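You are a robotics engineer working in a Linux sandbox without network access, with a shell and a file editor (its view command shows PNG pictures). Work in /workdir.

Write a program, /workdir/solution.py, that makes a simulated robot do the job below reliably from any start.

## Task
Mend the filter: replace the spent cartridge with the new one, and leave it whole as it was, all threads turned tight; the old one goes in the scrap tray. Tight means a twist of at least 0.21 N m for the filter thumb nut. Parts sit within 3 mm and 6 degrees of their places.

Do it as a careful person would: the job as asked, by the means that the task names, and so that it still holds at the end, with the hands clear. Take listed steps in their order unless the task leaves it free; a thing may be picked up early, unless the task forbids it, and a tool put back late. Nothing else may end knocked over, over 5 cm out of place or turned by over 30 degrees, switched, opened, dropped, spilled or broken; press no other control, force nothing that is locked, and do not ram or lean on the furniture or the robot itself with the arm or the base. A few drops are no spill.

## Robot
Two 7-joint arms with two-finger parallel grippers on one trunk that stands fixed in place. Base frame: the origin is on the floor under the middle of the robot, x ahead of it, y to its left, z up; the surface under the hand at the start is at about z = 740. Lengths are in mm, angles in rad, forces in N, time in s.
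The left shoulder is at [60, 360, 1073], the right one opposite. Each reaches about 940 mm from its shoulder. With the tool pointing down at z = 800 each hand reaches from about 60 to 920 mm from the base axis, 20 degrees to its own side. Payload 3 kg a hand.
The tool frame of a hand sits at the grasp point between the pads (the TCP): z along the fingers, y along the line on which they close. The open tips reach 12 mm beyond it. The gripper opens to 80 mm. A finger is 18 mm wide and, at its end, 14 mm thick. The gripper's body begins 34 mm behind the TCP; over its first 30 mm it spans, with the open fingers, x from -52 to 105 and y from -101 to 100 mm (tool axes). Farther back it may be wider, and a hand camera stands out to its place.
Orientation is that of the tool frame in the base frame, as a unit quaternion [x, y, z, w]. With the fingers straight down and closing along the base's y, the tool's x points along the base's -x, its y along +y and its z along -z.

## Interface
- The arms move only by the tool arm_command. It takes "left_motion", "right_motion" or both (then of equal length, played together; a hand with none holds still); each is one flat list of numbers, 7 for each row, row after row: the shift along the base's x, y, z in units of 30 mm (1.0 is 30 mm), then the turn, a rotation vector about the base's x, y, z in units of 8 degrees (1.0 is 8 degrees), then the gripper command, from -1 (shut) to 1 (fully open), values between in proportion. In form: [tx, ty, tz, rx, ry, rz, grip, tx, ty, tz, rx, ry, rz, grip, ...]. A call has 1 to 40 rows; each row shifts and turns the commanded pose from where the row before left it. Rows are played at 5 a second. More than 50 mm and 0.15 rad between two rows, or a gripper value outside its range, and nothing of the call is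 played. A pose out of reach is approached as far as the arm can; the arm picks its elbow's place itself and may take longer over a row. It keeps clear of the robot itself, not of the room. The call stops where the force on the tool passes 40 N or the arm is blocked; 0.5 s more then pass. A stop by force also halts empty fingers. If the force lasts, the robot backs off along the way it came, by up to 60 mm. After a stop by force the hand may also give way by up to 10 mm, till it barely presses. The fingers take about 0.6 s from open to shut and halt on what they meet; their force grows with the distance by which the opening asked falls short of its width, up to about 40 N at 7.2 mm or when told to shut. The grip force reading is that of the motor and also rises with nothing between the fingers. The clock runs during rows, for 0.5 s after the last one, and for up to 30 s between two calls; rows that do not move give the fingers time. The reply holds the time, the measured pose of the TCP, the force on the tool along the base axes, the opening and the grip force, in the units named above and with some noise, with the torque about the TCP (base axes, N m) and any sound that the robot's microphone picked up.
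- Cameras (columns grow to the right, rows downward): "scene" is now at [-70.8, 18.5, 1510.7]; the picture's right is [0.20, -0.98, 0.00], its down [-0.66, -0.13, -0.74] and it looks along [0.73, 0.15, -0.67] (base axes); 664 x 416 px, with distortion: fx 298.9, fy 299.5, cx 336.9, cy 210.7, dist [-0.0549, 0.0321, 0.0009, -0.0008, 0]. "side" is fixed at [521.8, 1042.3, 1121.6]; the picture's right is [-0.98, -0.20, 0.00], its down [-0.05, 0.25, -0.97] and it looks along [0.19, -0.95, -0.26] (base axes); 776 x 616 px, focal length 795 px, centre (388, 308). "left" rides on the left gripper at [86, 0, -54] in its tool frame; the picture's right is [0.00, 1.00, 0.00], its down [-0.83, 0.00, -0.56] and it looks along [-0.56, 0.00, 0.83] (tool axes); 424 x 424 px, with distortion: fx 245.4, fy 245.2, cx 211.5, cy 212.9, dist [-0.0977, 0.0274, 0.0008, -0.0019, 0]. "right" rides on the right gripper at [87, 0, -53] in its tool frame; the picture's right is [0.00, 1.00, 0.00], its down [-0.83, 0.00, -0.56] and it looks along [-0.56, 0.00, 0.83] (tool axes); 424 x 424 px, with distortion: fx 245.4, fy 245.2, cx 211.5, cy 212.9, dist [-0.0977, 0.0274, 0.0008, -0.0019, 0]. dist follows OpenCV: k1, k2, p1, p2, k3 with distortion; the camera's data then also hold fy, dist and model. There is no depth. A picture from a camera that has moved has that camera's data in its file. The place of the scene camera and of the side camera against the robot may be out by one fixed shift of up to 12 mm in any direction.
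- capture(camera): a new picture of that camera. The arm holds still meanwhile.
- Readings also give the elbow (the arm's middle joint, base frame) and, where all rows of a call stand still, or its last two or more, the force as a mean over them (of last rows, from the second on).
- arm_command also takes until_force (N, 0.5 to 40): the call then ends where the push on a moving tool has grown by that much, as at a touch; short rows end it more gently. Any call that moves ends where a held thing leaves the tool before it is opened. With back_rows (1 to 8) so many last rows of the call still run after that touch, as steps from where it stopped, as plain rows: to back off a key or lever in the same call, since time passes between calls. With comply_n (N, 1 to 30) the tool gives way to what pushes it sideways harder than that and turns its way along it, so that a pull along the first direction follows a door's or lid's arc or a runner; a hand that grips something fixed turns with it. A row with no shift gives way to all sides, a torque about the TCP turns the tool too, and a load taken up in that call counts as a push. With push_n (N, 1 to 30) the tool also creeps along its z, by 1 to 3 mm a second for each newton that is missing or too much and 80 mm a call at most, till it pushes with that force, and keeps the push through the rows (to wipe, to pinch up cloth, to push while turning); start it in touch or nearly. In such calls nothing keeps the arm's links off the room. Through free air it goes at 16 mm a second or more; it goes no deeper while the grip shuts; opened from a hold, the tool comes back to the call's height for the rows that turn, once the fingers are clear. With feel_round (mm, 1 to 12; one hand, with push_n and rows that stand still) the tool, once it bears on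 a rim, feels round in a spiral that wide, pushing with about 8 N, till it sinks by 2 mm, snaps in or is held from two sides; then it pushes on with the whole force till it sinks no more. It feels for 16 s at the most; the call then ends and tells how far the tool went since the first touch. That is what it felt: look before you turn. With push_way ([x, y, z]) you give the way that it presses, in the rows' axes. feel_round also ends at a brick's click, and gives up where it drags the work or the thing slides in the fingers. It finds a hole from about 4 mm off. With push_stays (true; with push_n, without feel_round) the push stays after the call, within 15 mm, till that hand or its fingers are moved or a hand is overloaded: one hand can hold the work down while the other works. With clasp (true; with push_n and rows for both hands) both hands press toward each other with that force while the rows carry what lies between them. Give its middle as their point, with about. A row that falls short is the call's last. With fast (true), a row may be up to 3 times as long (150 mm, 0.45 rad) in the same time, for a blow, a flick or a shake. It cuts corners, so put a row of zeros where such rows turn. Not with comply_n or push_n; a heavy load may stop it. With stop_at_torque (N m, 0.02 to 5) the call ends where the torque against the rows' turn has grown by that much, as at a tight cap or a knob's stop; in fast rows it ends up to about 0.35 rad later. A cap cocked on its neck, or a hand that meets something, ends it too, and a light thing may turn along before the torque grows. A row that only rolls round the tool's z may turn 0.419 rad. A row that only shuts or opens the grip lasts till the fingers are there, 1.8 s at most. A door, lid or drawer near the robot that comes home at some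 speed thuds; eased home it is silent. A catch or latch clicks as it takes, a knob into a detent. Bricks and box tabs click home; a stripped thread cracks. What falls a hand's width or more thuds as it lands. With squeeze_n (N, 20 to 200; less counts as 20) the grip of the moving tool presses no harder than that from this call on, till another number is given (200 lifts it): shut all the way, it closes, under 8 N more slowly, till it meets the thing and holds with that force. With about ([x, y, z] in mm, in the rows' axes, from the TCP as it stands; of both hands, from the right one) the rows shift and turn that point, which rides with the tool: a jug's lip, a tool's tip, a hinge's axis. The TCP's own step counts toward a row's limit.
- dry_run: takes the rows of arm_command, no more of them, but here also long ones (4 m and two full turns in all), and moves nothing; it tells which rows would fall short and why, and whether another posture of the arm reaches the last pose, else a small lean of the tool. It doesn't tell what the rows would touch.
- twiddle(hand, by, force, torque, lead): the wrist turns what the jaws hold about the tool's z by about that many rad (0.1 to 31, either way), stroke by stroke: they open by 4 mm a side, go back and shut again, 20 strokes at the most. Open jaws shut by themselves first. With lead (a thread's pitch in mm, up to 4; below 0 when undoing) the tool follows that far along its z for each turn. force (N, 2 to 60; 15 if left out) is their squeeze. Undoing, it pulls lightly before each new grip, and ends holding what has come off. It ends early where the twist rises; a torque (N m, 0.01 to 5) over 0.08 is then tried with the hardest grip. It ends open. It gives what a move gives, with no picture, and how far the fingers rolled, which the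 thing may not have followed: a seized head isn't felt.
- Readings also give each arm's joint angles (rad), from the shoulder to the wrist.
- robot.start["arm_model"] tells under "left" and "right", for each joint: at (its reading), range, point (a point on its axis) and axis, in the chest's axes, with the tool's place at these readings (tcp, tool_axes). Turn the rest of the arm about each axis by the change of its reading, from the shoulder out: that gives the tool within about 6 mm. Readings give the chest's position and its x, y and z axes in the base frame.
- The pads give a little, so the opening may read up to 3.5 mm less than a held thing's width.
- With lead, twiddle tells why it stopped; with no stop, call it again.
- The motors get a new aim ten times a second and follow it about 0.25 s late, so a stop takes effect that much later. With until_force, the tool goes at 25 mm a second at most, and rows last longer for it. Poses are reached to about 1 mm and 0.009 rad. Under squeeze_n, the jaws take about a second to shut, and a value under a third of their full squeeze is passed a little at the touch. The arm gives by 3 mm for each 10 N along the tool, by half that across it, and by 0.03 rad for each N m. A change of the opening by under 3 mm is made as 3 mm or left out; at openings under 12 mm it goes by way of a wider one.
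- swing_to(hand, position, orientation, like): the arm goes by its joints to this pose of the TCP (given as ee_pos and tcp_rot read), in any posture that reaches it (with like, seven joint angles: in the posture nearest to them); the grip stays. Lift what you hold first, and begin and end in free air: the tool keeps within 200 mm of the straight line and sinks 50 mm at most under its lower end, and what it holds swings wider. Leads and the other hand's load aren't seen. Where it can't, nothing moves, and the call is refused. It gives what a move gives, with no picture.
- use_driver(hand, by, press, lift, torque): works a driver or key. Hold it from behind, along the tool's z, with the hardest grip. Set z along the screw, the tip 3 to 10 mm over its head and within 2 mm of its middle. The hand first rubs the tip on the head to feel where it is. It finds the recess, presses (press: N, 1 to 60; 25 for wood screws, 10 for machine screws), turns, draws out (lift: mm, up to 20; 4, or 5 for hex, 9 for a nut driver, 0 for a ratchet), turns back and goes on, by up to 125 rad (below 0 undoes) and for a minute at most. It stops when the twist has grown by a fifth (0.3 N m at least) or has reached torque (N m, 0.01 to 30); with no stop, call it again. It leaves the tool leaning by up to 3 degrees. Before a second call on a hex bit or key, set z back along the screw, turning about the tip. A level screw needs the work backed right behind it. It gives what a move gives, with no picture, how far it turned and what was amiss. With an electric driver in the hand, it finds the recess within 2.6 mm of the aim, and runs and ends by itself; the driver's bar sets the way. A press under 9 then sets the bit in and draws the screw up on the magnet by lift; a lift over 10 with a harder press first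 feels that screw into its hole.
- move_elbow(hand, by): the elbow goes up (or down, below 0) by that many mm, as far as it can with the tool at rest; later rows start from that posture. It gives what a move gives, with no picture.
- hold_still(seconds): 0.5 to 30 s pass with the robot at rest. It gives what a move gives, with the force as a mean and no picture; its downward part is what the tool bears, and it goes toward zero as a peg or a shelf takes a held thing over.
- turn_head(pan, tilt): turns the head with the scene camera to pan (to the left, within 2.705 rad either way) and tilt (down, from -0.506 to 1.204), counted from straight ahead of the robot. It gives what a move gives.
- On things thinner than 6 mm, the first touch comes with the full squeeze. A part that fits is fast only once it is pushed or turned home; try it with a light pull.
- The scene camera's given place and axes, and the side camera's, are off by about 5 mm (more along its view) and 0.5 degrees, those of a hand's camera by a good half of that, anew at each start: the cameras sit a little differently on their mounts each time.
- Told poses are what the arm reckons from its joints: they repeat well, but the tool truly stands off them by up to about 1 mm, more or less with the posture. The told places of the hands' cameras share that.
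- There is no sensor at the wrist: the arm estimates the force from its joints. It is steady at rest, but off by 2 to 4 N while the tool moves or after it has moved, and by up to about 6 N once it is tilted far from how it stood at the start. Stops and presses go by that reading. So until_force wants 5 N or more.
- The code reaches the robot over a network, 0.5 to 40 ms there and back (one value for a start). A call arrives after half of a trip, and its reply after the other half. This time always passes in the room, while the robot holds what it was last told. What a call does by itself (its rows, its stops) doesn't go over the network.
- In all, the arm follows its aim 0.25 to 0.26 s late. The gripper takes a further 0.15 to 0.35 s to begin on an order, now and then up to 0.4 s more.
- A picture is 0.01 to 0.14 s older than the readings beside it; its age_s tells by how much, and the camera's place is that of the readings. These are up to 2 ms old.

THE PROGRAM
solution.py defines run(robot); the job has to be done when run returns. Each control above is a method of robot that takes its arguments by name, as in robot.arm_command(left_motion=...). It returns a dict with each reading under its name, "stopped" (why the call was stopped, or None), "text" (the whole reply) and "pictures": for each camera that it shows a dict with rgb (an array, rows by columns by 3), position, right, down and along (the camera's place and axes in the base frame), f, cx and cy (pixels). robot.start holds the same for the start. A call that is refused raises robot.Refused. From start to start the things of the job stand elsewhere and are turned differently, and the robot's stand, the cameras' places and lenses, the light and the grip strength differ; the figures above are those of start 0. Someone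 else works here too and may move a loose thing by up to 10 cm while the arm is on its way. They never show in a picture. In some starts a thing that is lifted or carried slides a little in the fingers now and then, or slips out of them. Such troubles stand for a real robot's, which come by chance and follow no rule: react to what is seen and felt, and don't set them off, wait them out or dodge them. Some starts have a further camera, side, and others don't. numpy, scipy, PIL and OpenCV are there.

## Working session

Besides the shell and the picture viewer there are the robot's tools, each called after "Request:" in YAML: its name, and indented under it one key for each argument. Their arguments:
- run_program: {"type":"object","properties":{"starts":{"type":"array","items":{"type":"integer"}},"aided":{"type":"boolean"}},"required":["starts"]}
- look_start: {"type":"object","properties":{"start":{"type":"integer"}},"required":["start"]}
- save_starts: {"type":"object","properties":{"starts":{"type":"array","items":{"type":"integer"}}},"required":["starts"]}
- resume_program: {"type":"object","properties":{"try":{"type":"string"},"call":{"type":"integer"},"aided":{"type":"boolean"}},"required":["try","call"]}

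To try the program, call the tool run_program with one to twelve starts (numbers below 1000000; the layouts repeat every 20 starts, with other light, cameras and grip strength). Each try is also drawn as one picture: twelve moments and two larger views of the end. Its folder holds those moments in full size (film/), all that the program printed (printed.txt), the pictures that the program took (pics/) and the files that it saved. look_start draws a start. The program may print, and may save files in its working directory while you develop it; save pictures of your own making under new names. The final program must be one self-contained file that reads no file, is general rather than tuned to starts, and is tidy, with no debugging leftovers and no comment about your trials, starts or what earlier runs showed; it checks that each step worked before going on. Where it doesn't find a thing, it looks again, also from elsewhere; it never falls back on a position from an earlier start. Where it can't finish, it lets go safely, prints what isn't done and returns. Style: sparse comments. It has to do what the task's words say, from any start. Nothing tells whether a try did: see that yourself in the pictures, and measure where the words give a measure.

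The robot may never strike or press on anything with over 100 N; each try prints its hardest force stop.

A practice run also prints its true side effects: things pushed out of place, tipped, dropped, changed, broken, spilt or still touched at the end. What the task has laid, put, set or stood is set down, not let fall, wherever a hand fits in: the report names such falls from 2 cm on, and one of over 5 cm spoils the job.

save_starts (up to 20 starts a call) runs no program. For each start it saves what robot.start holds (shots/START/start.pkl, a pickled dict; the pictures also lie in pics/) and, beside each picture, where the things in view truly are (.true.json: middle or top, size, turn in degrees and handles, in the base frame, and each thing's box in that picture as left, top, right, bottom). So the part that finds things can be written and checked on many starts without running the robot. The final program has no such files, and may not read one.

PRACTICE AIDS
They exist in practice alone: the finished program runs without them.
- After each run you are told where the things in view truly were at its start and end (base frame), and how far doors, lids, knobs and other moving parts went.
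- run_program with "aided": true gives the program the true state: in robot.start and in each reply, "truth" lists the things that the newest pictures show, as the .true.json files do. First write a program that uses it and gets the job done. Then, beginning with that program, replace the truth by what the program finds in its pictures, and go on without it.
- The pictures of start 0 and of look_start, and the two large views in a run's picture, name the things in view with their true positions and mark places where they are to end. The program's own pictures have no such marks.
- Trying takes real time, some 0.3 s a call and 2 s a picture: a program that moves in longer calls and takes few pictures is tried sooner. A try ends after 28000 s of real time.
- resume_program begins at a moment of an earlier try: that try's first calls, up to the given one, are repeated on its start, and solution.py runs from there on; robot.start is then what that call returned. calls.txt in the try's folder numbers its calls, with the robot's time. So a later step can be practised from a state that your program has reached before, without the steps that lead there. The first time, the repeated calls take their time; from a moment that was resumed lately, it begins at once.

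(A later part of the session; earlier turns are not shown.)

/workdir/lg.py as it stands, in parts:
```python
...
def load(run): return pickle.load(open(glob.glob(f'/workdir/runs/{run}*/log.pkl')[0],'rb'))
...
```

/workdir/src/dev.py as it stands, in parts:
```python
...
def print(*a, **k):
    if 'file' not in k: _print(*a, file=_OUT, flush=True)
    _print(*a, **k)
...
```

```bash
cd /workdir; sed -n 1,380p src/job.py
```

```text
# ---------------------------------------------------------------- the job

TIGHT = 0.25  # N m, a margin over the 0.21 that is asked for
ALL_ROUND = np.arange(-180, 180, 15.0)
TILTS = (0, 45, -45, 20, -20, 35, -35, -50, 10, -10, 55)
Grasp = namedtuple('Grasp', 'cost at angles width span axis')


def release_tilt(part, tilt):
    """The tool's tilt for letting go of a part that is upright at `tilt`, and how far the part then leans."""
    stances, slack = (((0, 48), (90, 22), (180, 48)), 6) if part.tall else (((0, 22), (180, 22)), 70)
    for lean, highest in stances:
        wanted = tilt - lean * np.sign(tilt)
        chosen = np.clip(wanted, -50, highest)
        if abs(wanted - chosen) <= slack:
            return chosen, lean + abs(wanted - chosen)
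    return 0, np.inf


class Job:
    def __init__(self, robot):
        self.robot = robot
        self.bench = Bench()
        self.arms = [Arm(robot, 'left'), Arm(robot, 'right')]
        self.doubted = self.gauged = np.zeros(6)

    # ------------------------------------------------------------ getting about

    def travel(self, goal, angles, retries=2):
        """Takes the tool to the goal, or as near over it as is clear. A load goes low and slowly."""
        arm = self.arm
        n = int(max(apart(goal, arm.at) / 20, np.max(np.abs(angles - arm.angles)) / 7)) + 2
        points, turns = np.linspace(arm.at, goal, n), np.linspace(arm.angles, angles, n)
        need = np.array([p[2] + self.bench.rise(arm.points(p, a), 13, 19) for p, a in zip(points, turns)])
        if need.max() > 1200:
            raise OutOfReach('there is no clear way')
        need[1:], need[:-1] = np.maximum(need[1:], need[:-1]), np.maximum(need[:-1], need[1:])
        need = np.maximum(need, min(arm.at[2], goal[2]) if arm.part else points[:, 2])
        need[[0, -1]] = np.maximum(need[[0, -1]], points[[0, -1], 2])
        steps = np.arange(n)
        points[:, 2] = np.max(need - 25 * abs(steps[:, None] - steps), 1)
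        if points[0, 2] > arm.at[2] + 1:
            arm.lift(points[0, 2] - arm.at[2], 15 if arm.part else 25)
        try:
            arm.cruise(list(zip(points, turns))[1:], retries > 0)
        except OutOfReach:
            if not retries:
                raise
            self.untwist()
            self.travel(goal, angles, retries - 1)

    def untwist(self):
        """Rises into free air and brings the arm back to its usual posture there."""
        arm = self.arm
        with suppress(OutOfReach):
            arm.lift(max(self.bench.rise(arm.points(arm.at, arm.angles), 150, 70), 0), 25)
            arm.swing(arm.at, arm.angles)

    def retire(self):
        """Takes the empty hand out of the way, and the arm back to its usual posture."""
        with suppress(OutOfReach):
            self.travel(self.arm.home, np.zeros(2))
            if not self.arm.twisted():
                return
        self.arm.swing(self.arm.home, (0, 0))

    def use(self, arm, precisely=True):
        if arm is not self.arm:
            self.retire()
            self.arm = arm
        if precisely and arm.mount is None:
            self.calibrate()

    def peer(self, point, distance, slant, yaws=(0,)):
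        """A picture of the point from that distance and slant, at the first yaw that leaves the hand clear."""
        arm, options = self.arm, []
        arm.opening = 80.0
        ways = [(yaw, 0) for yaw in yaws if yaw in arm.windings(point, yaw)]
        for yaw, tilt in ways + [(arm.bearing(point), tilt) for tilt in (10, 20, 30, 40, 50)]:
            off = np.radians(max(slant - tilt, min(slant, 28)))
            sight = Arm.CAMERA + distance * np.array([-np.sin(off), 0, np.cos(off)])
            at = point[:3] - orientation(yaw, tilt).apply(sight)
            rise = max(self.bench.rise(arm.points(at, (yaw, tilt)), 13, 19), 0)
            if arm.spans(at + rise * UP, (yaw, tilt), 8):
                options.append((rise + len(options) + 3 * tilt, at, np.array([yaw, tilt], float)))
        if not options:
            raise OutOfReach(f'the {arm.side} hand can\'t get a look')
        self.travel(*min(options, key=lambda option: option[0])[1:])
        return arm.look()

    def overview(self):
        return self.peer(self.bench.place(-90, 0), 470, 26)

    def scene(self):
        return View(self.robot.capture(camera='scene')['pictures']['scene'])

    # ------------------------------------------------------------ finding things

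    def first_looks(self):
        yield self.scene()
        for self.arm in self.arms:
            yield self.peer(np.array([600.0, 120.0 * self.arm.sign, TABLE]), 500, 30)
            self.retire()
        for pan in (0.0, 0.5, -0.5):
            self.robot.turn_head(pan=pan, tilt=0.8)
            yield self.scene()

    def survey(self):
        bench = self.bench
        for self.arm in self.arms:
            self.retire()
        for view in self.first_looks():
            guess = best(bench.search(bench.head, view))
            if guess.score < POSSIBLE:
                continue
            self.use(min(self.arms, key=lambda arm: apart(arm.shoulder, guess.pose)), False)
            for shift in ([-90, 0, 0], [-110, 60, 0], [-110, -60, 0]):
                view = self.peer(guess.pose[:3] + shift, 490, 26)
                head = best(bench.search(bench.head, view, guess.pose))
                board = best(bench.search(bench.board, view, guess.pose))
                tray = best(bench.search(bench.tray, view))
                if min(head.score, board.score, tray.score) > LIKELY:
                    bench.put_head(head.pose)
                    bench.board.pose, bench.tray.pose = board.pose, tray.pose
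                    new = best(bench.search(bench.new, view))
                    bench.new.pose = new.pose if new.score > LIKELY else None
                    self.use(min(self.arms, key=self.stretch))
                    return
        raise Stuck('the filter, its board or the scrap tray was not found')

    def stretch(self, arm):
        """How far the arm would have to reach to do the whole job; a tilted tool reaches farther."""
        things = ((self.bench.head, 0), (self.bench.tray, 80), (self.bench.new, 60))
        return max(apart(arm.shoulder, thing.pose) - gain for thing, gain in things if thing.pose is not None)

    def calibrate(self):
        """Finds how the hand's camera sits on its mount, from pictures of the filter from several sides."""
        arm, bench = self.arm, self.bench
        for _ in range(3):
            views = []
            for yaw, distance in ((0, 200), (65, 200), (65, 135), (0, 135), (-75, 135), (-75, 200)):
                slant = np.degrees(np.arcsin(Arm.CAMERA[0] / distance))
                yaw += 0.3 * arm.bearing(bench.head.pose)
                views.append(self.peer(np.r_[bench.head.pose[:2], 890], distance, slant, [yaw]))
                if len(views) == 1:
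                    bench.track(bench.head, views[0], 2)
            tops = [part for part in bench.stack if part is not bench.bowl][-1:]
            head, slack = (self.gauged, 0.7) if apart(self.gauged, bench.head.pose) < 12 else (bench.head.pose, 5)

            def model(x):
                for view in views:
                    view.remount(x[:6])
                edges = outline(bench.head.shape, views, x[6:12])
                for part in tops:
                    edges += outline(part.shape, views, np.r_[x[6:8], part.pose[2] + x[12], UP])
                return edges
            spread = [3, 3, 3, 0.01, 0.01, 0.01, slack, slack, 0, 0.1, 0.1, 0, 0.3]
            x = settle(model, np.r_[np.zeros(6), head, 0], spread, (12, 10, 8, 6, 4, 3, 2.5, 2.5))
            model(x)
            if min(agreement(bench.head.shape, view, x[6:12])[0] for view in views) > POSSIBLE:
                arm.mount, self.gauged = x[:6], np.r_[x[6:9], unit(x[9:12])]
                bench.put_head(self.gauged.copy())
                return
            bench.refresh(self.overview())
        raise Stuck('the filter can\'t be seen well enough')

    def examine(self, part, guess):
        """Two close looks at a part that lies loose; sets its pose if they agree."""
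        bench = self.bench
        for aside in (0, 50, -50):
            views = [self.peer(guess, 150 + part.height, 16)]
            matches = bench.search(part, views[0], guess)
            if best(matches).score < POSSIBLE:
                return False
            moved, guess = apart(matches[0].pose, guess), matches[0].pose
            if moved > 45:
                continue
            part.pose, lying = guess, 30 < lean_of(guess) < 150
            way = lying * azimuth(guess[3:]) + aside
            yaws = sorted(range(-90, 91, 30), key=lambda yaw: abs((yaw - way + 90) % 180 - 90))
            views.append(self.peer(guess, 112 + 0.8 * part.height, 44, yaws))
            views = [bench.unexplained(view, part) for view in views]
            matches = [m for m in matches if apart(m.pose, guess) < 30] + bench.search(part, views[1], guess, 30)
            score, part.pose = self.weigh(part, views, matches)
            worse, better = sorted(merit(part, view, part.pose) for view in views)
            if score > LIKELY and worse > POSSIBLE or better > SURE and worse > 0.2:
                if part is bench.bowl and lying:
                    self.find_closed_end(views)
                return True
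            part.pose = None
        return False

    def find_closed_end(self, views):
        """Points the lying bowl's axis at its closed end, which is the bluer one."""
        pose = self.bench.bowl.pose
        top, foot = (rings(pose, [(r, z) for r in (9, 12, 16, 19)]) for z in (46, -46))
        if sum(view.blue(top) - view.blue(foot) for view in views) < 0:
            pose[3:] *= -1

    def weigh(self, part, views, matches):
        """Of several readings of a part, the one that all views bear out best; it may lean on something."""
        resting = []
        for _, pose in matches:
            score, fitted = refine(part, views, pose, np.add(part.spread(pose), [0, 0, 0.7, 0, 0, 0]))
            fitted[2] = pose[2]
            resting.append(Match(score + part.handicap(fitted), fitted))
        resting.sort(key=lambda m: -m.score)
        plain, odd = resting[0], []
        for _, pose in resting[:5]:
            score, pose = refine(part, views, pose, [10, 10, 10, .4, .4, .4], (12, 10, 8, 6, 4, 3, 2.5))
            differs = abs(lean_of(pose) - lean_of(plain.pose)) > 7 or abs(pose[2] - plain.pose[2]) > 5
            if differs and self.bench.propped(part, pose):
                odd.append(Match(score + part.handicap(pose) - 0.07, pose))
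        return best([plain, *odd])

    def veiled(self, view):
        """Whether the plate's yellow is dulled, as it is behind the bowl."""
        head = self.bench.head.pose
        near = azimuth(view.eye - head[:3])
        disc = np.r_[head[:2], self.bench.plate.seat - 3] + 17 * heading(near + np.arange(-80, 81, 10))
        base = np.r_[head[:2], BASE] + 55 * heading(near + np.arange(-60, 61, 10))
        return view.blue(base) - view.blue(disc) < 0.8

    def height_on_rod(self, part, views):
        """The best match of a part that is threaded on the rod; its seat is favoured."""
        rises = np.arange(0, ROD_TOP + part.height / 2 - part.seat + 1)
        poses = self.bench.seated(part) + rises[:, None] * np.eye(6)[2]
        scores = np.mean([agreement(part.shape, view, poses) for view in views], 0)
        k = np.argmax(scores + 0.03 * (rises == 0))
        return Match(scores[k], poses[k])

    def examine_rod(self, part):
        """Looks at the filter from three sides; sets the part's pose if it is on the rod."""
        bench, views = self.bench, []
        for yaw, distance, slant in ((-55, 210, 30), (55, 190, 34), (0, 145, 38)):
            views.append(self.peer(np.r_[bench.head.pose[:2], 890], distance, slant, [yaw]))
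            if len(views) == 1 and not bench.track(bench.head, views[0], 2):
                bench.refresh(self.overview())
                raise Setback('the filter is not where it was')
            part.pose = self.height_on_rod(part, views).pose
        head = refine(bench.head, views, bench.head.pose, bench.head.spread(bench.head.pose))
        if head.score < POSSIBLE:
            raise Setback('the filter is not where it was')
        bench.put_head(head.pose)
        if part is bench.bowl:
            part.pose = self.seat_bowl() if sum(self.veiled(view) for view in views) > 1 else None
        else:
            match = self.height_on_rod(part, views)
            part.pose = match.pose if match.score > POSSIBLE else None
        return part.pose is not None

    def seat_bowl(self):
        """Feels for the top of the clear bowl. If it hangs on the rod's tip, centres it and lets it down."""
        arm, bench, bowl = self.arm, self.bench, self.bench.bowl
        seated = bowl.pose = bench.seated(bowl)
        top, axis = seated[2] + bowl.height / 2, seated[:3] * [1, 1, 0]
        for across in (0, 90, 0, 90, 0):
            angles = np.array([arm.bearing(seated) - across * arm.sign, 0])
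            spot = axis - 18 * heading(angles[0]) + (top + 12 - 8) * UP
            self.travel(spot + 105 * UP, angles)
            arm.jaws(6)
            excess = arm.lower(spot, 5) - 8
            arm.lift(30)
            arm.jaws(80)
            if excess < 3:
                return seated if excess > -4 else None
            grip = axis + (seated[2] + bowl.grips[0]) * UP
            arm.follow([(np.r_[axis[:2], arm.at[2]], angles)])
            arm.lower(grip + excess * UP, 5)
            arm.jaws(0, 20)
            arm.lower(grip, 1.5)
            arm.jaws(80)
            arm.lift(50)
        raise Setback('the bowl hangs askew on the rod')

    def lookouts(self):
        """Pictures that between them cover the table, and cover it again from the side."""
        places = (-260, 0), (-260, 280), (-260, -280), (60, -250), (60, 250), (-100, 400), (-100, -430), (230, -300)
        for yaw in (0, 50):
            yield self.overview()
            for back, left in places:
                point = self.bench.place(back, left)
                if apart(self.arm.shoulder, point) > 850:
                    self.use(min(self.arms, key=lambda arm: apart(arm.shoulder, point)), False)
                with suppress(OutOfReach):
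                    yield self.peer(point, 380, 22, [yaw * np.sign(self.arm.bearing(point)), 0])

    def locate(self, part, goal):
        """Finds a part afresh, with the hand that is then to move it toward the goal."""
        bench, refuted = self.bench, []
        if self.arm.twisted():
            self.retire()
        if part in bench.stack:
            self.use(self.arm_for(bench.seated(part), part.tilt))
            if self.examine_rod(part):
                return
            bench.stack.remove(part)
        for count, view in enumerate(self.lookouts()):
            bench.refresh(view)
            guesses = [] if part.pose is None else [part.pose]
            part.pose = None
            for score, pose in bench.search(part, view):
                tries = sum(apart(pose, other) < 40 for other in refuted + 2 * guesses)
                if score > POSSIBLE and tries < 2:
                    guesses.append(pose)
            for guess in guesses[:2]:
                self.use(self.arm_for(guess, part.tilt, goal))
                with suppress(OutOfReach):
                    if self.examine(part, guess):
                        return
                part.pose = None
                refuted.append(guess)
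            if count == 0 and len(bench.stack) == len(bench.under(part)):
                self.use(self.arm_for(bench.seated(part), 0))
                if self.examine_rod(part):
                    bench.stack.append(part)
                    return
        raise Stuck(f'the {part.name} was not found')

    def arm_for(self, point, tilt, goal=None):
        """The arm in use, unless only the other one gets to the point, or on from there to the goal."""
        def gets_to(arm, target):
            return target is None or arm.spans(target[:3] + 20 * UP, (arm.bearing(target), tilt * 0.6), 5)
        return max(self.arms, key=lambda arm: (gets_to(arm, point), gets_to(arm, goal), arm is self.arm))

    # ------------------------------------------------------------ taking

    def yaw_cost(self, point, yaw, tilt):
        return abs(yaw - self.arm.bearing(point) * abs(tilt) / 70) / 6

    def grasps(self, part, axis):
        """Ways to take a part where it lies; those are cheap from which it can well be stood up."""
        lean = lean_of(np.r_[part.pose[:3], axis])
        level = not 12 < lean < 155
        ways = ALL_ROUND if level else azimuth(axis) + np.array([0, 180, 20, 200, -20, 160])
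        for yaw, tilt in product(self.arm.windings(part.pose, *ways), TILTS):
            skew = 0 if level else abs(axis @ heading(yaw + 90))
            upright_at = (tilt + np.degrees(np.arctan2(axis @ heading(yaw), axis[2])) * (lean > 12) + 180) % 360 - 180
            last_tilt, last_lean = release_tilt(part, upright_at)
            cost = 3 * last_lean * (abs(upright_at) < 175) + abs(last_tilt - part.tilt) + abs(tilt) / 4
            cost += self.yaw_cost(part.pose, yaw, tilt) + 900 * skew
            width, heights = 2 * part.radius, [np.interp(90 - abs(90 - abs(upright_at)), (0, 45), part.grips)]
            if lean > 155:
                heights[0] *= -1
            elif part.tall and last_lean > 45:
                heights = part.height * np.array([0.1, -0.1, 0.33, -0.33])
            elif part.tall or lean < 12 or abs(upright_at) < 25:
                width = part.width
            else:
                heights = [np.mean(part.profile[part.profile[:, 0] > part.radius - 1, 1])]
            for k, height in enumerate(heights if np.isfinite(cost) else []):
                yield Grasp(cost + 20 * k, part.pose[:3] + height * axis, np.array([yaw, tilt], float),
                            width, width + 30 * skew, axis)

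    def choose_grasp(self, part, *without):
        """The cheapest grasp that is clear and in reach, with the opening for it."""
        arm, lean, axis = self.arm, lean_of(part.pose), part.pose[3:]
        axes = [axis, -axis] if part.two_ended and lean > 25 else [axis]
        for grasp in sorted((g for axis in axes for g in self.grasps(part, axis)), key=lambda g: g.cost):
            if not arm.spans(grasp.at, grasp.angles):
                continue
            for opening in np.minimum([grasp.span + 26, grasp.span + 12], 80):
                rise = self.bench.rise(arm.points(grasp.at, grasp.angles, opening), 4, 2, [part, *without])
                if rise < (8 if part.tall or 12 < lean < 155 else 2.5):
                    at = grasp.at + max(rise, 0) * UP
                    if arm.reaches([(at + 70 * UP, grasp.angles), (at, grasp.angles)]):
                        return grasp._replace(at=at), opening
                    break
        return None, None

    def confirm(self, part):
        """Checks that a part is still there, unless a fresh search has already refuted that doubt."""
        thing = self.bench.head if part in self.bench.stack else part
        if apart(thing.pose, self.doubted) < 3:
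            return
        view = self.arm.look(close=thing is part)
        seen = refine(thing, [view], thing.pose, [5, 5, 0, 0, 0, 0])
```

```bash
cd /workdir; sed -n 380,749p src/job.py
```

```text
        seen = refine(thing, [view], thing.pose, [5, 5, 0, 0, 0, 0])
        if view.share(thing) > 0.7 and (seen.score < 0.4 or apart(seen.pose, thing.pose) > 4):
            self.doubted = thing.pose.copy()
            raise Setback(f'the {thing.name} has moved')

    def take(self, part):
        arm, bench = self.arm, self.bench
        if part is bench.nut and part in bench.stack:
            return self.unscrew()
        grasp, opening = self.choose_grasp(part)
        if grasp is None:
            return self.make_room(part)
        arm.opening = opening
        self.travel(grasp.at + max(part.height - 30, 45) * UP, grasp.angles)
        self.confirm(part)
        if arm.lower(grasp.at, 5) > 3:
            raise Setback(f'the hand met something at the {part.name}')
        if part not in bench.stack:
            self.confirm(part)
        if abs(arm.jaws(0) - grasp.width + 1) > 4:
            raise Setback(f'the fingers missed the {part.name}')
        part.pose[3:] = grasp.axis
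        self.lifted(part)
        if abs(self.upright_tilt()) > 174:
            self.turn_over()

    def turn_over(self):
        """Passes the held part to the other hand, which takes it by its other end."""
        giver, part = self.arm, self.arm.part
        taker, = (arm for arm in self.arms if arm is not giver)

        def pose(arm, distance, bank=90):
            return (np.array([430.0, 50 + distance * arm.sign, 1000.0]),
                    np.array([90 * (arm is giver), 0, bank]) * -arm.sign)
        taker.opening = min(part.width + 26, 80)
        try:
            for self.arm in (giver, taker):
                at, angles = pose(self.arm, 220, 0)
                self.travel(at, angles[:2])
                with suppress(OutOfReach):
                    self.arm.swing(at, angles)
        finally:
            self.arm = giver
        try:
            giver.follow([pose(giver, 160), pose(giver, giver.hold[2])], 25)
            taker.follow([pose(taker, 160), pose(taker, part.grips[0] + 35)], 25)
            touched = taker.follow([pose(taker, part.grips[0])], 5, until_force=12)
            if touched or abs(taker.jaws(0, 20) - part.width) > 5:
                taker.jaws(80)
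                raise Setback(f'the {part.name} could not be passed on')
            taker.grasp(part, turned(giver.turn, giver.hold, giver.at))
            giver.jaws(80)
            taker.jaws(0)
        finally:
            self.arm, idle = (giver, taker) if giver.part else (taker, giver)
            for arm in (idle, self.arm):
                arm.unbank(pose(arm, 160), pose(arm, 220, 0))
            self.arm, busy = idle, self.arm
            self.use(busy, False)

    def lifted(self, part):
        self.arm.grasp(part, part.pose)
        part.pose = None
        if part in self.bench.stack:
            self.bench.stack.remove(part)

    def make_room(self, part):
        """Moves away what keeps the hand from this part: another loose one, or the top of the filter."""
        bench = self.bench
        near = [p for p in bench.loose() if p is not part and apart(p.pose, part.pose) < 320]
        blocking = [p for p in near if self.choose_grasp(part, p)[0]]
        if not blocking and self.choose_grasp(part, *near)[0]:
            blocking = near
        for other in sorted(blocking, key=lambda p: apart(p.pose, part.pose)):
            if self.examine(other, other.pose) and self.choose_grasp(other)[0]:
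                self.take(other)
                self.set_aside()
                break
        else:
            if bench.stack and part not in bench.stack and self.choose_grasp(part, *bench.stack)[0]:
                top = bench.stack[-1]
                self.persist(self.throw_out if top is bench.spent else self.take_off, top)
        raise Setback(f'there was no room to take the {part.name}')

    def grip_nut(self):
        arm, bench = self.arm, self.bench
        at = np.r_[bench.head.pose[:2], bench.nut.pose[2] + bench.nut.grips[0]]
        arm.opening = 48.0
        self.travel(at, np.array([arm.bearing(at) - 30 * arm.sign, 0]))
        if arm.lower(at, 5) > 3:
            raise Setback('the hand met something at the thumb nut')

    def unscrew(self):
        arm, nut = self.arm, self.bench.nut
        self.grip_nut()
        for force in (30, 30, 30, 40, 50, 60):
            stopped = arm.twiddle(by=-31.0, force=force, lead=-1.25)
            if stopped:
                break
        if 'come off' not in (stopped or '') or abs(arm.jaws(0) - nut.width) > 4:
            raise Setback('the thumb nut did not come off')
        nut.pose = np.r_[arm.at - nut.grips[0] * UP, UP]
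        self.lifted(nut)

    # ------------------------------------------------------------ putting down

    def upright_tilt(self):
        return np.degrees(np.arctan2(-self.arm.hold[3], -self.arm.hold[5]))

    def placing(self, spots, level):
        """A pose of the tool that puts the held part down on one of the spots."""
        arm, part = self.arm, self.arm.part
        tilt, lean = release_tilt(part, self.upright_tilt())
        for spot in spots:
            def cost(yaw):
                axis = orientation(yaw, tilt).apply(arm.hold[3:])
                return abs(azimuth(axis)) if 80 < lean < 100 else self.yaw_cost(spot, yaw, tilt)
            for yaw in sorted(arm.windings(spot, *ALL_ROUND), key=cost)[:12]:
                angles = np.array([yaw, tilt])
                pose = turned(orientation(*angles), arm.hold)
                at = np.r_[spot[:2], level + part.rest(lean_of(pose))] - pose[:3]
                if (self.bench.rise(arm.points(at, angles, part.width + 20, False), 6, 0) < 0.5
                        and arm.reaches([(at + 60 * UP, angles), (at, angles)])):
                    return at, angles
        return None, None

    def set_down(self, at, angles):
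        arm, part = self.arm, self.arm.part
        self.travel(at, angles)
        if not 0 < arm.lower(at - (8 + arm.slid) * UP, 1.5) < 36 + arm.slid:
            raise Setback(f'the {part.name} did not come to stand')
        self.let_go()

    def let_go(self):
        arm, part = self.arm, self.arm.part
        part.pose = turned(arm.turn, arm.hold, arm.at)
        arm.jaws(min(arm.reading('gripper_width') + 26, 80))
        arm.lift(max(self.bench.rise(arm.points(arm.at, arm.angles), 20, 15), 15), 10)

    def free_spots(self, part):
        """Bare places on the table before the board that both hands reach, the handiest first."""
        bench = self.bench
        spots = np.array([bench.place(*spot) for spot in product((-180, -210, -240, -270), range(-330, 331, 15))])
        room = [(bench.head.pose, 200), (bench.tray.pose, 170)]
        room += [(p.pose, 155 if p.tall or part.tall else 90) for p in bench.loose()]
        if part.tall:
            visits = [t.pose for t in (bench.tray, bench.new) if t.pose is not None and t not in bench.stack]
            room += [(self.arm.wrist(at, (0.6 * self.arm.bearing(at), 45)), 125) for at in visits]
        elif bench.bowl in bench.stack:
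            room.append((self.free_spots(bench.bowl)[0], 155))
        cost = apart(spots, bench.head.pose) + sum(6 * np.maximum(wanted - apart(spots, at), 0) for at, wanted in room)
        cost += sum(4 * np.maximum(apart(spots, arm.shoulder) - 740, 0) for arm in self.arms)
        return spots[np.argsort(cost)][:40:4]

    def set_aside(self):
        at, angles = self.placing(self.free_spots(self.arm.part), TABLE)
        if at is None:
            raise Stuck(f'there is no place for the {self.arm.part.name}')
        self.set_down(at, angles)

    def scrap(self):
        arm, bench = self.arm, self.bench
        for _ in range(3):
            aim = bench.tray.pose[:3].copy()
            at, angles = self.placing([aim, aim + 15 * unit(arm.at - aim)], TRAY_FLOOR)
            if at is None:
                break
            self.travel(at - 110 * heading(angles[0]) + 70 * UP, angles)
            bench.track(bench.tray, arm.look(), 8)
            if apart(bench.tray.pose, aim) < 1:
                return self.set_down(at, angles)
        self.set_aside()

    # ------------------------------------------------------------ building up

    def check_hold(self):
        """Measures how far the part has slid down in the fingers."""
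        arm, part = self.arm, self.arm.part
        turn = Rot.from_quat(arm.reading('tcp_rot'))
        slides = np.arange(-2, part.height / 2 + 12 + turn.apply(arm.hold[:3])[2] + part.tilt / 9, 0.5)
        if len(slides) < 12:
            return
        poses = turned(turn, arm.hold, arm.reading('ee_pos')) - slides[:, None] * np.eye(6)[2]
        scores = agreement(part.shape[:1], arm.look(close=True), poses)
        if scores.max() > max(POSSIBLE, scores[slides <= 2].max() + 0.06):
            arm.slid += slides[scores.argmax()]
            arm.hold[:3] -= slides[scores.argmax()] * turn.inv().apply(UP)

    def over_rod(self, angles, foot):
        """Where the TCP is when the held part's foot is on the rod's axis at that height."""
        pose = turned(orientation(*angles), self.arm.hold)
        return np.r_[self.bench.head.pose[:2], foot + self.arm.part.height / 2] - pose[:3]

    def fit(self):
        """Threads the held part onto the rod."""
        arm, bench, part = self.arm, self.bench, self.arm.part
        seat = part.seat - part.height / 2 + 8 * (part is bench.nut)
        for yaw in sorted(np.arange(-90, 91, 15.0), key=lambda y: self.yaw_cost(bench.head.pose, y, part.tilt)):
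            angles = np.array([yaw, part.tilt], float)
            low, high = self.over_rod(angles, seat), self.over_rod(angles, ROD_TOP + 20)
            if (bench.rise(arm.points(low, angles, part.width + 20, False), 2, 0) < 3
                    and arm.reaches([(high, angles), (low, angles)])):
                break
        else:
            self.set_aside()
            raise Setback(f'the {arm.side} hand can\'t bring the {part.name} to the rod')
        self.travel(high - 3.4 * part.tilt * heading(yaw), angles)
        self.check_hold()
        bench.track(bench.head, arm.look(), 1.5)
        self.travel(self.over_rod(angles, ROD_TOP + 20), angles)
        if part.tilt:
            self.check_hold()
        arm.follow([(self.over_rod(angles, ROD_TOP + 8), angles)], 10)
        for attempt in range(4):
            if not arm.lower(np.r_[arm.at[:2], self.over_rod(angles, seat - 12 - arm.slid)[2]], 2.5):
                raise Setback(f'the {part.name} did not come to rest on the filter')
            if self.foot() > seat + 3:
                self.check_hold()
            if self.foot() < seat + 4 or attempt == 3:
                break
            arm.send([[0] * 6] * 3, push_n=10, feel_round=5, push_way=[0, 0, -1])
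            arm.adopt(arm.reply)
            arm.lift(1)
        if self.foot() > (seat + 9 if part is bench.bowl else ROD_TOP - 6):
            raise Setback(f'the {part.name} did not go onto the rod')
        if part is bench.nut and self.foot() < part.seat - part.height / 2 + 2:
            raise Setback('the thumb nut slid past the thread')
        bench.stack.append(part)
        self.let_go()

    def foot(self):
        arm = self.arm
        return turned(arm.turn, arm.hold, arm.at)[2] - arm.part.height / 2

    def run_down(self):
        """Screws the nut on until it bears; True if it is then at its seat."""
        arm, nut = self.arm, self.bench.nut
        self.grip_nut()
        for _ in range(5):
            if arm.twiddle(by=31.0, force=30, lead=1.25, torque=0.33):
                break
        arm.jaws(50)
        if not self.examine_rod(nut):
            raise Setback('the thumb nut is not on the rod')
        return nut.pose[2] - nut.seat <= 2

    def twist(self):
        """Rolls the tool a little clockwise and returns the torque that it then feels."""
        self.arm.send([[0, 0, 0, 0, 0, -2.5 / 8]])
        return self.arm.reading('torque')[2]

    def pull_tight(self):
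        """A last firm stroke; True if the nut resists it with more than the twist that the task asks for."""
        arm = self.arm
        self.grip_nut()
        idle = np.mean([self.twist() for _ in range(8)][1:])
        arm.jaws(0, 200)
        felt = [self.twist() - idle for _ in range(6)]
        while len(felt) < 14 and np.mean(felt[-5:]) < TIGHT:
            felt.append(self.twist() - idle)
        arm.jaws(50)
        arm.adopt(arm.reply)
        return np.mean(felt[-5:]) >= TIGHT

    # ------------------------------------------------------------ the steps

    def recover(self, setback=None):
        """Gets the hand empty and clear."""
        arm = self.arm
        if arm.part:
            return self.set_aside()
        slip = isinstance(setback, Slip)
        arm.jaws(80 if slip else min(max(arm.opening, arm.reading('gripper_width') + 16), 80))
        with suppress(OutOfReach):
            arm.lift(max(min(990 - arm.at[2], 150), 0), 15)
        if isinstance(setback, OutOfReach):
            self.retire()
        if slip and apart(arm.at, self.bench.head.pose) < 50:
            self.bench.stack.append(setback.part)

    def persist(self, step, *parts):
        """Repeats a step until it reports that it is done."""
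        trouble = None
        for _ in range(12):
            try:
                if trouble:
                    self.recover(trouble)
                trouble = None
                if step(*parts):
                    return
            except Setback as setback:
                trouble = setback
                print('Setback:', setback)
        raise Stuck(trouble or 'it does not stay in place')

    def take_off(self, part):
        bench = self.bench
        self.locate(part, None)
        if part not in bench.stack and lean_of(part.pose) < 5 and apart(part.pose, bench.head.pose) > 150:
            return True
        self.take(part)
        upright = abs(self.upright_tilt() - part.tilt) < 3
        self.set_aside()
        return upright

    def throw_out(self, part):
        self.locate(part, self.bench.tray.pose)
        if part not in self.bench.stack and self.bench.in_tray(part):
            return True
        self.take(part)
        self.scrap()

    def put_on(self, part):
        bench = self.bench
        self.locate(part, bench.seated(part))
        if part in bench.stack and part.pose[2] - part.seat < (12 if part is bench.nut else 3):
            return True
        ready = part not in bench.stack and lean_of(part.pose) < 4
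        missing = [p for p in bench.under(part) if p not in bench.stack]
        if missing and ready and apart(part.pose, bench.head.pose) > 150:
            self.persist(self.put_on, missing[0])
            return False
        self.take(part)
        if ready and not missing and abs(self.upright_tilt() - part.tilt) < 3:
            self.fit()
        else:
            self.set_aside()
        return False

    def screw_on(self, part):
        if not self.put_on(part):
            return False
        if self.run_down():
            return self.pull_tight()
        self.persist(self.take_off, part)
        self.persist(self.take_off, self.bench.bowl)
        return False

    def steps(self):
        b = self.bench
        return [('take off the thumb nut', self.take_off, b.nut), ('take off the bowl', self.take_off, b.bowl),
                ('take off the pressure plate', self.take_off, b.plate),
                ('put the spent cartridge in the scrap tray', self.throw_out, b.spent),
                ('fit the new cartridge', self.put_on, b.new), ('fit the pressure plate', self.put_on, b.plate),
                ('fit the bowl', self.put_on, b.bowl), ('screw the thumb nut tight', self.screw_on, b.nut),
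                ('see that the spent cartridge is still in the tray', self.throw_out, b.spent)]

    def finish(self):
        """Leaves the hand empty and out of the way."""
        for _ in range(2):
            try:
                if self.arm.part or self.arm.opening < 20:
                    self.recover()
                return self.retire()
            except (Setback, Stuck, self.robot.Refused) as error:
                print('While clearing the hand:', error)


def run(robot):
    job = Job(robot)
    todo = job.steps()
    try:
        job.survey()
        while todo:
            job.persist(*todo[0][1:])
            todo.pop(0)
        print('The filter has its new cartridge and is tight; the spent one is in the scrap tray.')
    except (Setback, Stuck, robot.Refused) as error:
        print(f'Stopped, because {error}. Not done:', '; '.join(name for name, _, _ in todo))
    job.finish()
```

```bash
cd /workdir; cat src/dev.py; cat fk.py; cat mv.py; cat t38.py; cat t39.py; cat t40.py; cat lg.py
```

```text
# ================================================================ development harness
import pickle, sys, traceback, time, random
np.set_printoptions(precision=1, suppress=True, linewidth=200)
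_T, _LOG, _J, _MOV = {}, [], {}, []
_NM = {'thumb nut': 'filter thumb nut', 'bowl': 'filter bowl', 'board': 'filter parts board'}
def _truth(th): return _T.get(_NM.get(th.name, th.name))
def _err(th, pose=None):
    pose = th.pose if pose is None else pose
    if pose is None: return f'{th.name}: none'
    t = _truth(th); s = f'{th.name} {pose[:3]} lean {lean_of(pose):.0f} az {azimuth(pose[3:]):.0f}'
    return s + (f" err {pose[:3] - t['centre']} true tilt {t['tilt']}" if t else '')
def _clock():
    j = _J['job']; return max(a.reply['clock'] for a in j.arms)
_OUT = None
def _say(*a): print(f'[{_clock():6.0f}]', *a, file=_OUT, flush=True)
_print = print
def print(*a, **k):
    if 'file' not in k: _print(*a, file=_OUT, flush=True)
    _print(*a, **k)
class _Robot:
    def __init__(s, r): s._r = r; s.Refused = r.Refused; s.start = r.start; s.drop = None
    def __getattr__(s, n):
        f = getattr(s._r, n)
        def g(**k):
            if n == 'arm_command' and s.drop is not None and _J['job'].arm.part:
                arm = _J['job'].arm; key = arm.side + '_motion'; rows = np.reshape(k[key], (-1, 7))
                d = np.cumsum(np.linalg.norm(rows[:, :3], axis=1) * 30)
                if d[-1] > s.drop and 'until_force' not in k:
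                    i = int(np.searchsorted(d, s.drop)); rows = rows[:i + 3].copy(); w = (arm.reading('gripper_width') + 12) / 40 - 1
                    rows[max(i - 1, 0):, 6] = min(w, 1); s.drop = None
                    r = f(**{key: rows.ravel().tolist()}); r['stopped'] = 'the held thing left the tool'; _say('INJECTED drop of', arm.part.name, r[arm.side + '_ee_pos'])
                    return r
                s.drop -= d[-1]
            r = f(**k)
            for t in r.get('truth', []): _T[t['name']] = t
            if n not in ('capture', 'dry_run'): _MOV.append((r['clock'], sys._getframe(1).f_code.co_name, {h: (r[h + '_ee_pos'], r[h + '_joint angles'], r[h + '_elbow'], r[h + '_ft_force'], r[h + '_gripper_width']) for h in ('left', 'right')}))
            if n == 'move_elbow': _say('ELBOW', k['hand'], np.round(_MOV[-2][2][k['hand']][2]), np.round(_MOV[-1][2][k['hand']][2]))
            if n == 'swing_to': _say('SWING', k['hand'], _MOV[-2][2][k['hand']][:2])
            if n == 'capture':
                fr = sys._getframe(1); tags = []
                while fr and len(tags) < 6:
                    if fr.f_code.co_name not in ('look', 'peer', 'w', 'persist', 'run', '_run'): tags.append(fr.f_code.co_name + (':' + fr.f_locals['part'].name if getattr(fr.f_locals.get('part'), 'name', None) else ''))
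                    fr = fr.f_back
                j = _J['job']; b = j.bench
                _LOG.append(dict(tag=' '.join(tags[:2]), pic=r['pictures'][k['camera']], truth=r.get('truth'), all=dict(_T), w=float(j.arm.reading('gripper_width')), hand=k['camera'], mount=j.arm.mount,
                                 p=j.arm.reading('ee_pos'), q=j.arm.reading('tcp_rot'), hold=j.arm.hold, clock=_clock(), stack=[p.name for p in b.stack],
                                 poses={t.name: None if t.pose is None else t.pose.copy() for t in (b.board, b.head, b.tray, *b.parts)}))
            elif n == 'dry_run':
                if 'every row' not in r['text']: _say('  dry:', r['text'][:110].replace('\n', ' '))
            elif (r.get('stopped') and 'as was asked' not in r['stopped']) or 'heard' in r.get('text', ''):
                h = _J['job'].arm.side; _say('  stop:', n, r['stopped'], r[h + '_ee_pos'], r[h + '_ft_force'], [l for l in r['text'].split('\n') if 'heard' in l])
            return r
        return g
def _wrap(cls, name, show):
    f = getattr(cls, name)
    def w(self, *a, **k):
        r = f(self, *a, **k); m = show(self, r, *a)
        if m: _say(name, m)
        return r
    setattr(cls, name, w)
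_wrap(Job, 'calibrate', lambda j, r: f'{j.arm.side} {j.arm.mount[:3]} {np.degrees(j.arm.mount[3:]).round(2).tolist()} {_err(j.bench.head)}')
_wrap(Job, 'examine', lambda j, r, p, g: f'#{len(_LOG)} {r} {_err(p)}')
_wrap(Job, 'weigh', lambda j, r, p, v, m: f'  {r.score:.2f} lean {lean_of(r.pose):.0f}')
_wrap(Job, 'examine_rod', lambda j, r, p: f'#{len(_LOG)} {r} {_err(p)} head {j.bench.head.pose[:2]}')
_wrap(Job, 'height_on_rod', lambda j, r, p, v: f'  {r.score:.2f} rise {r.pose[2] - p.seat:.0f}' if len(v) == 3 else None)
_wrap(Job, 'choose_grasp', lambda j, r, p, *w: f'  {j.arm.side} ' + ('none' if r[0] is None else f'{r[0].at} {r[0].angles} open {r[1]:.0f}'))
_wrap(Job, 'check_hold', lambda j, r: f'  {j.arm.hold[:3]} {j.upright_tilt():.1f}' + (f" true {j.arm.turn.inv().apply(_truth(j.arm.part)['centre'] - j.arm.reading('ee_pos'))}" if _T else ''))
_wrap(Job, 'placing', lambda j, r, *a: f'  {r[0]} {r[1]}')
_wrap(Arm, 'lower', lambda a, r, g, s: f'  above {r:.1f} z {a.at[2]:.1f} F {a.reading("ft_force")}' if r else None)
_wrap(Job, 'twist', lambda j, r: _J.setdefault('tw', []).append(round(float(r), 2)))
_wrap(Job, 'pull_tight', lambda j, r: f"{r} {_J.pop('tw')}")
_wrap(Job, 'turn_over', lambda j, r: f'{j.arm.side} {j.arm.hold}')
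_lifted = Job.lifted
def _lift(self, part):
    _lifted(self, part); n = _J.setdefault('n', {}); n[part.name] = n.get(part.name, 0) + 1
    self.robot.drop = _J['rng'].uniform(*_DROPS[part.name, n[part.name]]) if (part.name, n[part.name]) in _DROPS else None
Job.lifted = _lift
_DROPS = {}
_run = run
def run(robot):
    global _OUT; _OUT = open('dev.txt', 'w')
    init = Job.__init__
    def keep(self, r): init(self, r); _J['job'] = self
    Job.__init__ = keep; _J['rng'] = random.Random(str(robot.start['left_ee_pos']) + str(_DROPS))
    for t in robot.start.get('truth', []): _T[t['name']] = t
    t0 = time.process_time()
    try: _run(_Robot(robot))
    except Exception: print(traceback.format_exc()[-1500:])
    finally:
        pickle.dump(_LOG, open('log.pkl', 'wb')); pickle.dump(_MOV, open('mov.pkl', 'wb')); print('cpu', round(time.process_time() - t0), 'pics', len(_LOG))
        sys.stdout.flush()
import pickle, numpy as np
from scipy.spatial.transform import Rotation as Rot
np.set_printoptions(precision=1,suppress=True,linewidth=200)
M=pickle.load(open('/workdir/shots/0/start.pkl','rb'))['arm_model']
def fk(side,q):
    m=M[side]; P=np.array(m['point']+[m['tcp']],float); A=np.array(m['axis'],float)
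    for i in range(7):
        R=Rot.from_rotvec(A[i]*(q[i]-m['at'][i])); P[i+1:]=R.apply(P[i+1:]-P[i])+P[i]
        if i<6: A[i+1:]=R.apply(A[i+1:])
    return P+[0,0,1073],A
if __name__=='__main__':
    for c,n,d in pickle.load(open('/workdir/runs/027_start19/mov.pkl','rb')):
        if any(abs(c-t)<1.2 for t in (331,356,380,407,408)):
            p,q,e,f,w=d['left']; P,A=fk('left',q); print(round(c),np.array(p),np.round(q,2),'j6',P[5],'ax6',A[5].round(2).tolist(),'ax5',A[4].round(2).tolist(),'j7',P[6])
import pickle,sys,numpy as np
np.set_printoptions(precision=2,suppress=True,linewidth=220)
M=pickle.load(open(f'runs/{sys.argv[1]}/mov.pkl','rb')); a,b=float(sys.argv[2]),float(sys.argv[3]); last={}
for c,n,d in M:
    for h in d:
        p,q,e,f,w=d[h]
        if a<=c<=b and (h not in last or np.abs(np.subtract(q,last[h])).max()>0.02): print(f'{c:5.0f} {h[0]} {np.round(p).astype(int)} q{np.array(q)} el{np.round(e).astype(int)} F{np.round(f).astype(int)} w{w:.0f}')
        last[h]=q
import sys; sys.path.insert(0,'/workdir')
from final import *
import final, pickle, json, glob
np.set_printoptions(precision=1,suppress=True,linewidth=200)
class R:
    Refused=Exception
    def __init__(s,k): s.start=pickle.load(open(f'shots/{k}/start.pkl','rb'))
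final.Arm.reaches=lambda s,p: all(s.spans(*x) for x in p)
def setup(k):
    j=Job(R(k)); T={}
    for f in glob.glob(f'shots/{k}/pics/*.true.json'):
        d=json.load(open(f)); d=d if isinstance(d,list) else d.get('things',d)
        for t in d: T[t['name']]=t
    return j,T


def scene(k):
    j,T=setup(k); b=j.bench
    P=lambda n,z,dy=0: np.r_[T[n]['centre'][:2],z,heading(T[n]['yaw']+dy)]
    b.tray.pose=P('scrap tray',749); 
    if 'filter parts board' in T: b.board.pose=P('filter parts board',740)
    else:
        w=b.tray.pose[3:]*np.sign(b.tray.pose[4]); b.board.pose=np.r_[b.tray.pose[:2]-200*w[:2]+41*np.cross(w,UP)[:2],740,w]
    b.head.pose=P('filter head',749); b.put_head(b.head.pose); b.new.pose=np.r_[T['new cartridge']['centre'][:2],786.5,UP]
    j.arm=min(j.arms,key=j.stretch); return j
def put(j,at,ang): j.arm.at,j.arm.angles,j.arm.turn=at,np.array(ang,float),orientation(*ang)
def pick(j,p,goal=None):
    j.arm=j.arm_for(p.pose,p.tilt,goal); g,o=j.choose_grasp(p)
    if g is None: return 'NONE'
    put(j,g.at,g.angles); j.lifted(p); return f'{j.arm.side[0]}{g.angles.astype(int).tolist()}'
def drop(j,spots,level):
    at,ang=j.placing(spots,level); p=j.arm.part
    if at is None: return 'NONE'
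    put(j,at,ang); p.pose=turned(j.arm.turn,j.arm.hold,at); j.arm.part=None; return f'{p.pose[:2].astype(int).tolist()}'+(f'{ang.astype(int).tolist()}' if ang[1]>5 else '')
from t38 import *
for k in range(20):
    j=scene(k); b=j.bench; s=f'{k:2d} '
    for p in (b.nut,b.bowl,b.plate): r=pick(j,p); s+=drop(j,j.free_spots(p),TABLE)+' '
    s+='| spent '+pick(j,b.spent,b.tray.pose)+drop(j,[b.tray.pose[:3]],TRAY_FLOOR)
    s+=' | new '+pick(j,b.new,b.seated(b.new))
    arm=j.arm
    for yaw in sorted(np.arange(-90, 91, 15.0), key=lambda y: j.yaw_cost(b.head.pose, y, 45)):
        low=j.over_rod((yaw,45),791); r=b.rise(arm.points(low,(yaw,45),62,False),2,0)
        if r<3 and arm.spans(low,(yaw,45)): s+=f' fit {yaw:.0f} {r:.0f}'; break
    arm.part=None; b.new.pose=b.seated(b.new); b.stack=[b.new]
    for p in (b.plate,b.bowl,b.nut): s+=' '+pick(j,p); j.arm.part=None
    print(s)
from t38 import *
rng=np.random.default_rng(0); fails=[]; N={}
for it in range(500):
    k=it%20; j=scene(k); b=j.bench; b.new.pose=None
    p=b.parts[it//20%5]; b.stack={b.nut:[b.spent,b.plate,b.bowl],b.bowl:[b.spent,b.plate],b.plate:[b.spent],b.spent:[],b.new:[]}[p]
    for q in b.parts:
        if q not in b.stack: q.pose=None
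    while True:
        xy=b.head.pose[:3]+heading(rng.uniform(0,360))*rng.uniform(50,220)
        lean=rng.choice([0,180] if p.height<50 else [0,90,90,90]); ax=heading(rng.uniform(0,360))*np.sin(np.radians(lean))+UP*np.cos(np.radians(lean))
        fl=b.floor(xy)[0]; pose=np.r_[xy[:2],fl+p.rest(lean),ax]
        if 0<fl<780 and b.rise(p.points(pose),0.01,0,[p])<0.5 and b.rise(rings(pose,[(p.radius,0)]),0.01,0,[p])<0.5: break
    p.pose=pose; j.arm=j.arm_for(pose,p.tilt); g,o=j.choose_grasp(p); r=0
    if g is None:
        r=1; j.arm=[a for a in j.arms if a is not j.arm][0]
        if j.choose_grasp(p)[0] is None:
            r=2
            if j.choose_grasp(p,*b.stack)[0] is None: r=3
    N.setdefault(p.name,[0,0,0,0])[r]+=1
    if r:
        w=b.board.pose[3:]*np.sign(b.board.pose[4]); d=pose[:3]-b.head.pose[:3]; e=pose[:3]-b.board.pose[:3]
        fails.append((p.name,r,int(lean),int(d@np.cross(w,UP)),int(d@w),'bd',int(e@np.cross(w,UP)),int(e@w),int(azimuth(ax)),int(fl)))
print(N)
for f in sorted(fails): print(*f)
import pickle, glob, cv2, numpy as np, sys
def load(run): return pickle.load(open(glob.glob(f'/workdir/runs/{run}*/log.pkl')[0],'rb'))
def sheet(ims,cols,sc=1.0,out='/workdir/v/m.png',names=None):
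    L=[]
    for k,im in enumerate(ims):
        if im.dtype!=np.uint8: im=np.clip(im,0,255).astype(np.uint8)
        if im.ndim==2: im=np.dstack([im]*3)
        im=cv2.resize(im,None,fx=sc,fy=sc,interpolation=cv2.INTER_AREA if sc<1 else cv2.INTER_CUBIC).copy()
        if names: cv2.putText(im,names[k],(3,12),0,0.4,(0,255,255),1)
        L.append(im)
    h=max(i.shape[0] for i in L); w=max(i.shape[1] for i in L)
    W=np.zeros((h*((len(L)+cols-1)//cols),w*min(cols,len(L)),3),np.uint8)
    for k,i in enumerate(L): W[k//cols*h:k//cols*h+i.shape[0],k%cols*w:k%cols*w+i.shape[1]]=i
    cv2.imwrite(out,W[...,::-1])
```

```bash
cd /workdir; ls runs/029_start109 | head; cat runs/029_start109/printed.txt | head -40; sed -n 225,300p runs/029_start109/calls.txt | cut -c1-220
```

```text
calls.txt
film
film.png
pics
printed.txt
solution.py
Setback: the right arm fell short
Setback: the new cartridge has moved
Setback: the fingers missed the new cartridge
Setback: the fingers missed the new cartridge
Setback: the hand met something at the new cartridge
Setback: the fingers missed the new cartridge
Setback: the new cartridge has moved
Setback: the fingers missed the new cartridge
Setback: the hand met something at the new cartridge
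Setback: the hand met something at the new cartridge
Setback: the hand met something at the new cartridge
Stopped, because the hand met something at the new cartridge. Not done: fit the new cartridge; fit the pressure plate; fit the bowl; screw the thumb nut tight; see that the spent cartridge is still in the tray
225 491.4 s arm_command
226 492.2 s arm_command
227 493.6 s arm_command
228 494.9 s arm_command
229 496.5 s arm_command
230 498.1 s arm_command
231 501.0 s move_elbow
232 503.1 s arm_command
233 504.1 s arm_command
234 504.1 s capture
235 508.6 s move_elbow
236 509.9 s arm_command
237 511.1 s arm_command
238 511.1 s capture
239 512.7 s arm_command
240 512.7 s capture
241 513.3 s dry_run
242 514.7 s arm_command
243 518.2 s arm_command
244 518.2 s capture
245 519.4 s arm_command
246 521.9 s arm_command
247 524.0 s move_elbow
248 527.3 s arm_command
249 528.6 s arm_command
250 530.0 s arm_command
251 530.9 s arm_command
252 536.9 s swing_to
253 538.2 s arm_command
254 539.6 s arm_command
255 540.9 s arm_command
256 542.3 s arm_command
257 542.3 s capture
258 546.9 s arm_command
259 547.8 s arm_command
260 547.9 s capture
261 549.4 s arm_command
262 549.5 s capture
263 550.0 s dry_run
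264 551.5 s arm_command
265 555.2 s arm_command
266 557.8 s arm_command
267 559.6 s arm_command
268 559.7 s dry_run
269 561.4 s arm_command
270 562.9 s move_elbow
271 565.9 s arm_command
272 565.9 s capture
273 565.9 s capture
274 567.8 s move_elbow
275 569.9 s arm_command
276 571.7 s move_elbow
277 573.8 s arm_command
278 573.9 s capture
279 574.8 s arm_command
280 576.7 s arm_command
281 577.5 s arm_command
282 579.1 s arm_command
283 579.1 s capture
284 596.3 s arm_command
285 597.0 s arm_command
286 598.2 s arm_command
287 598.9 s arm_command
288 600.5 s arm_command
289 600.5 s capture
290 617.7 s arm_command
291 618.5 s arm_command
292 619.6 s arm_command
293 620.4 s arm_command
294 622.0 s arm_command
295 622.1 s capture
296 636.6 s arm_command
297 637.4 s arm_command
298 638.8 s arm_command
299 639.5 s arm_command
300 641.0 s arm_command
```

```bash
cd /workdir; python - <<'E'
import pickle,numpy as np
np.set_printoptions(precision=3,suppress=True,linewidth=200)
s=pickle.load(open('shots/0/start.pkl','rb'))
m=s['arm_model']['right']
for k in m: print(k, np.array(m[k]).tolist())
print([k for k in s])
E
tail -30 runs/030_start106/dev.txt | cut -c1-200
```

```text
at [0.28117, 0.17191, 0.09809, 1.73887, -0.01798, 1.23185, 0.38362]
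range [[-2.86234, 2.86234], [-1.72788, 1.72788], [-2.86234, 2.86234], [0.10472, 3.03687], [-2.86234, 2.86234], [-0.57596, 3.12414], [-3.64774, 2.07694]]
point [[60.0, -360.0, 0.0], [60.0, -360.0, 0.0], [112.0, -345.0, 311.3], [187.4, -314.8, 297.3], [549.2, -170.3, 247.3], [549.2, -170.3, 247.3], [630.8, -137.3, 140.3]]
axis [[0.0, 0.0, 1.0], [-0.2775, 0.9607, 0.0], [0.1644, 0.0475, 0.9852], [-0.3689, 0.9293, 0.0168], [0.8744, 0.3531, -0.3327], [-0.3745, 0.9272, -0.0002], [-0.0002, -0.0003, -1.0]]
slides [False, False, False, False, False, False, False]
tcp [630.7, -137.4, 40.3]
tool_axes [[-1.0, -0.0002, 0.0002], [-0.0002, 1.0, -0.0003], [-0.0002, -0.0003, -1.0]]
['stopped', 'text', 'clock', 'left_ee_pos', 'left_tcp_rot', 'left_ft_force', 'left_torque', 'left_gripper_width', 'left_gripper_force', 'left_joint angles', 'left_elbow', 'right_ee_pos', 'right_tcp_rot', 'right_ft_force', 'right_torque', 'right_gripper_width', 'right_gripper_force', 'right_joint angles', 'right_elbow', 'chest position', 'chest axes', 'head pan, tilt', 'pictures', 'arm_model']
[   703] SWING right ([547.1, -253.9, 944.6], [0.183, 0.035, 0.021, 2.759, -0.033, -0.319, 0.026])
Setback: the right arm fell short
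[   711] ELBOW right [  -6. -464. 1375.] [ -10. -441. 1381.]
[   714] ELBOW right [ -93. -481. 1335.] [ -98. -461. 1341.]
[   716] ELBOW right [-133. -463. 1316.] [-139. -437. 1321.]
[   734] weigh   0.82 lean 0
[   734] examine #66 True new cartridge [ 552.2 -253.2  786.5] lean 0 az 0 err [-1.8 -1.2  0.5] true tilt 0
[   734] choose_grasp   right [ 552.2 -253.2  810. ] [15. 45.] open 68
[   740] SWING right ([548.1, -252.8, 946.4], [0.232, 0.031, -0.021, 2.758, -0.019, -0.318, 0.009])
Setback: the right arm fell short
[   746] ELBOW right [  -8. -458. 1377.] [ -11. -440. 1382.]
[   749] ELBOW right [ -93. -481. 1335.] [ -98. -458. 1341.]
[   752] ELBOW right [-134. -461. 1316.] [-144. -414. 1322.]
[   768] weigh   0.83 lean 0
[   768] examine #70 True new cartridge [ 552.3 -253.1  786.5] lean 0 az 0 err [-1.7 -1.1  0.5] true tilt 0
[   768] choose_grasp   right [ 552.3 -253.1  810. ] [15. 45.] open 68
[   773] SWING right ([547.1, -253.0, 943.5], [0.52, 0.035, -0.312, 2.758, -0.037, -0.307, 0.035])
[   776] SWING right ([550.8, -253.4, 954.3], [0.197, 0.051, -0.021, 2.772, -0.117, -0.431, 0.058])
Setback: the right arm fell short
[   784] ELBOW right [  -6. -461. 1377.] [ -11. -439. 1382.]
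[   787] ELBOW right [ -91. -481. 1336.] [ -98. -456. 1342.]
[   789] ELBOW right [-134. -459. 1316.] [-143. -416. 1322.]
[   808] weigh   0.82 lean 0
[   808] examine #74 True new cartridge [ 552.1 -253.4  786.5] lean 0 az 0 err [-1.9 -1.4  0.5] true tilt 0
[   808] choose_grasp   right [ 552.1 -253.4  810. ] [15. 45.] open 68
[   813] SWING right ([548.3, -253.3, 944.4], [0.173, 0.035, 0.031, 2.756, -0.033, -0.311, 0.012])
Setback: the right arm fell short
Stopped, because the right arm fell short. Not done: fit the new cartridge; fit the pressure plate; fit the bowl; screw the thumb nut tight; see that the spent cartridge is still in the tray
[   818] ELBOW right [ -89. -470. 1342.] [ -94. -448. 1347.]
cpu 57 pics 75
```

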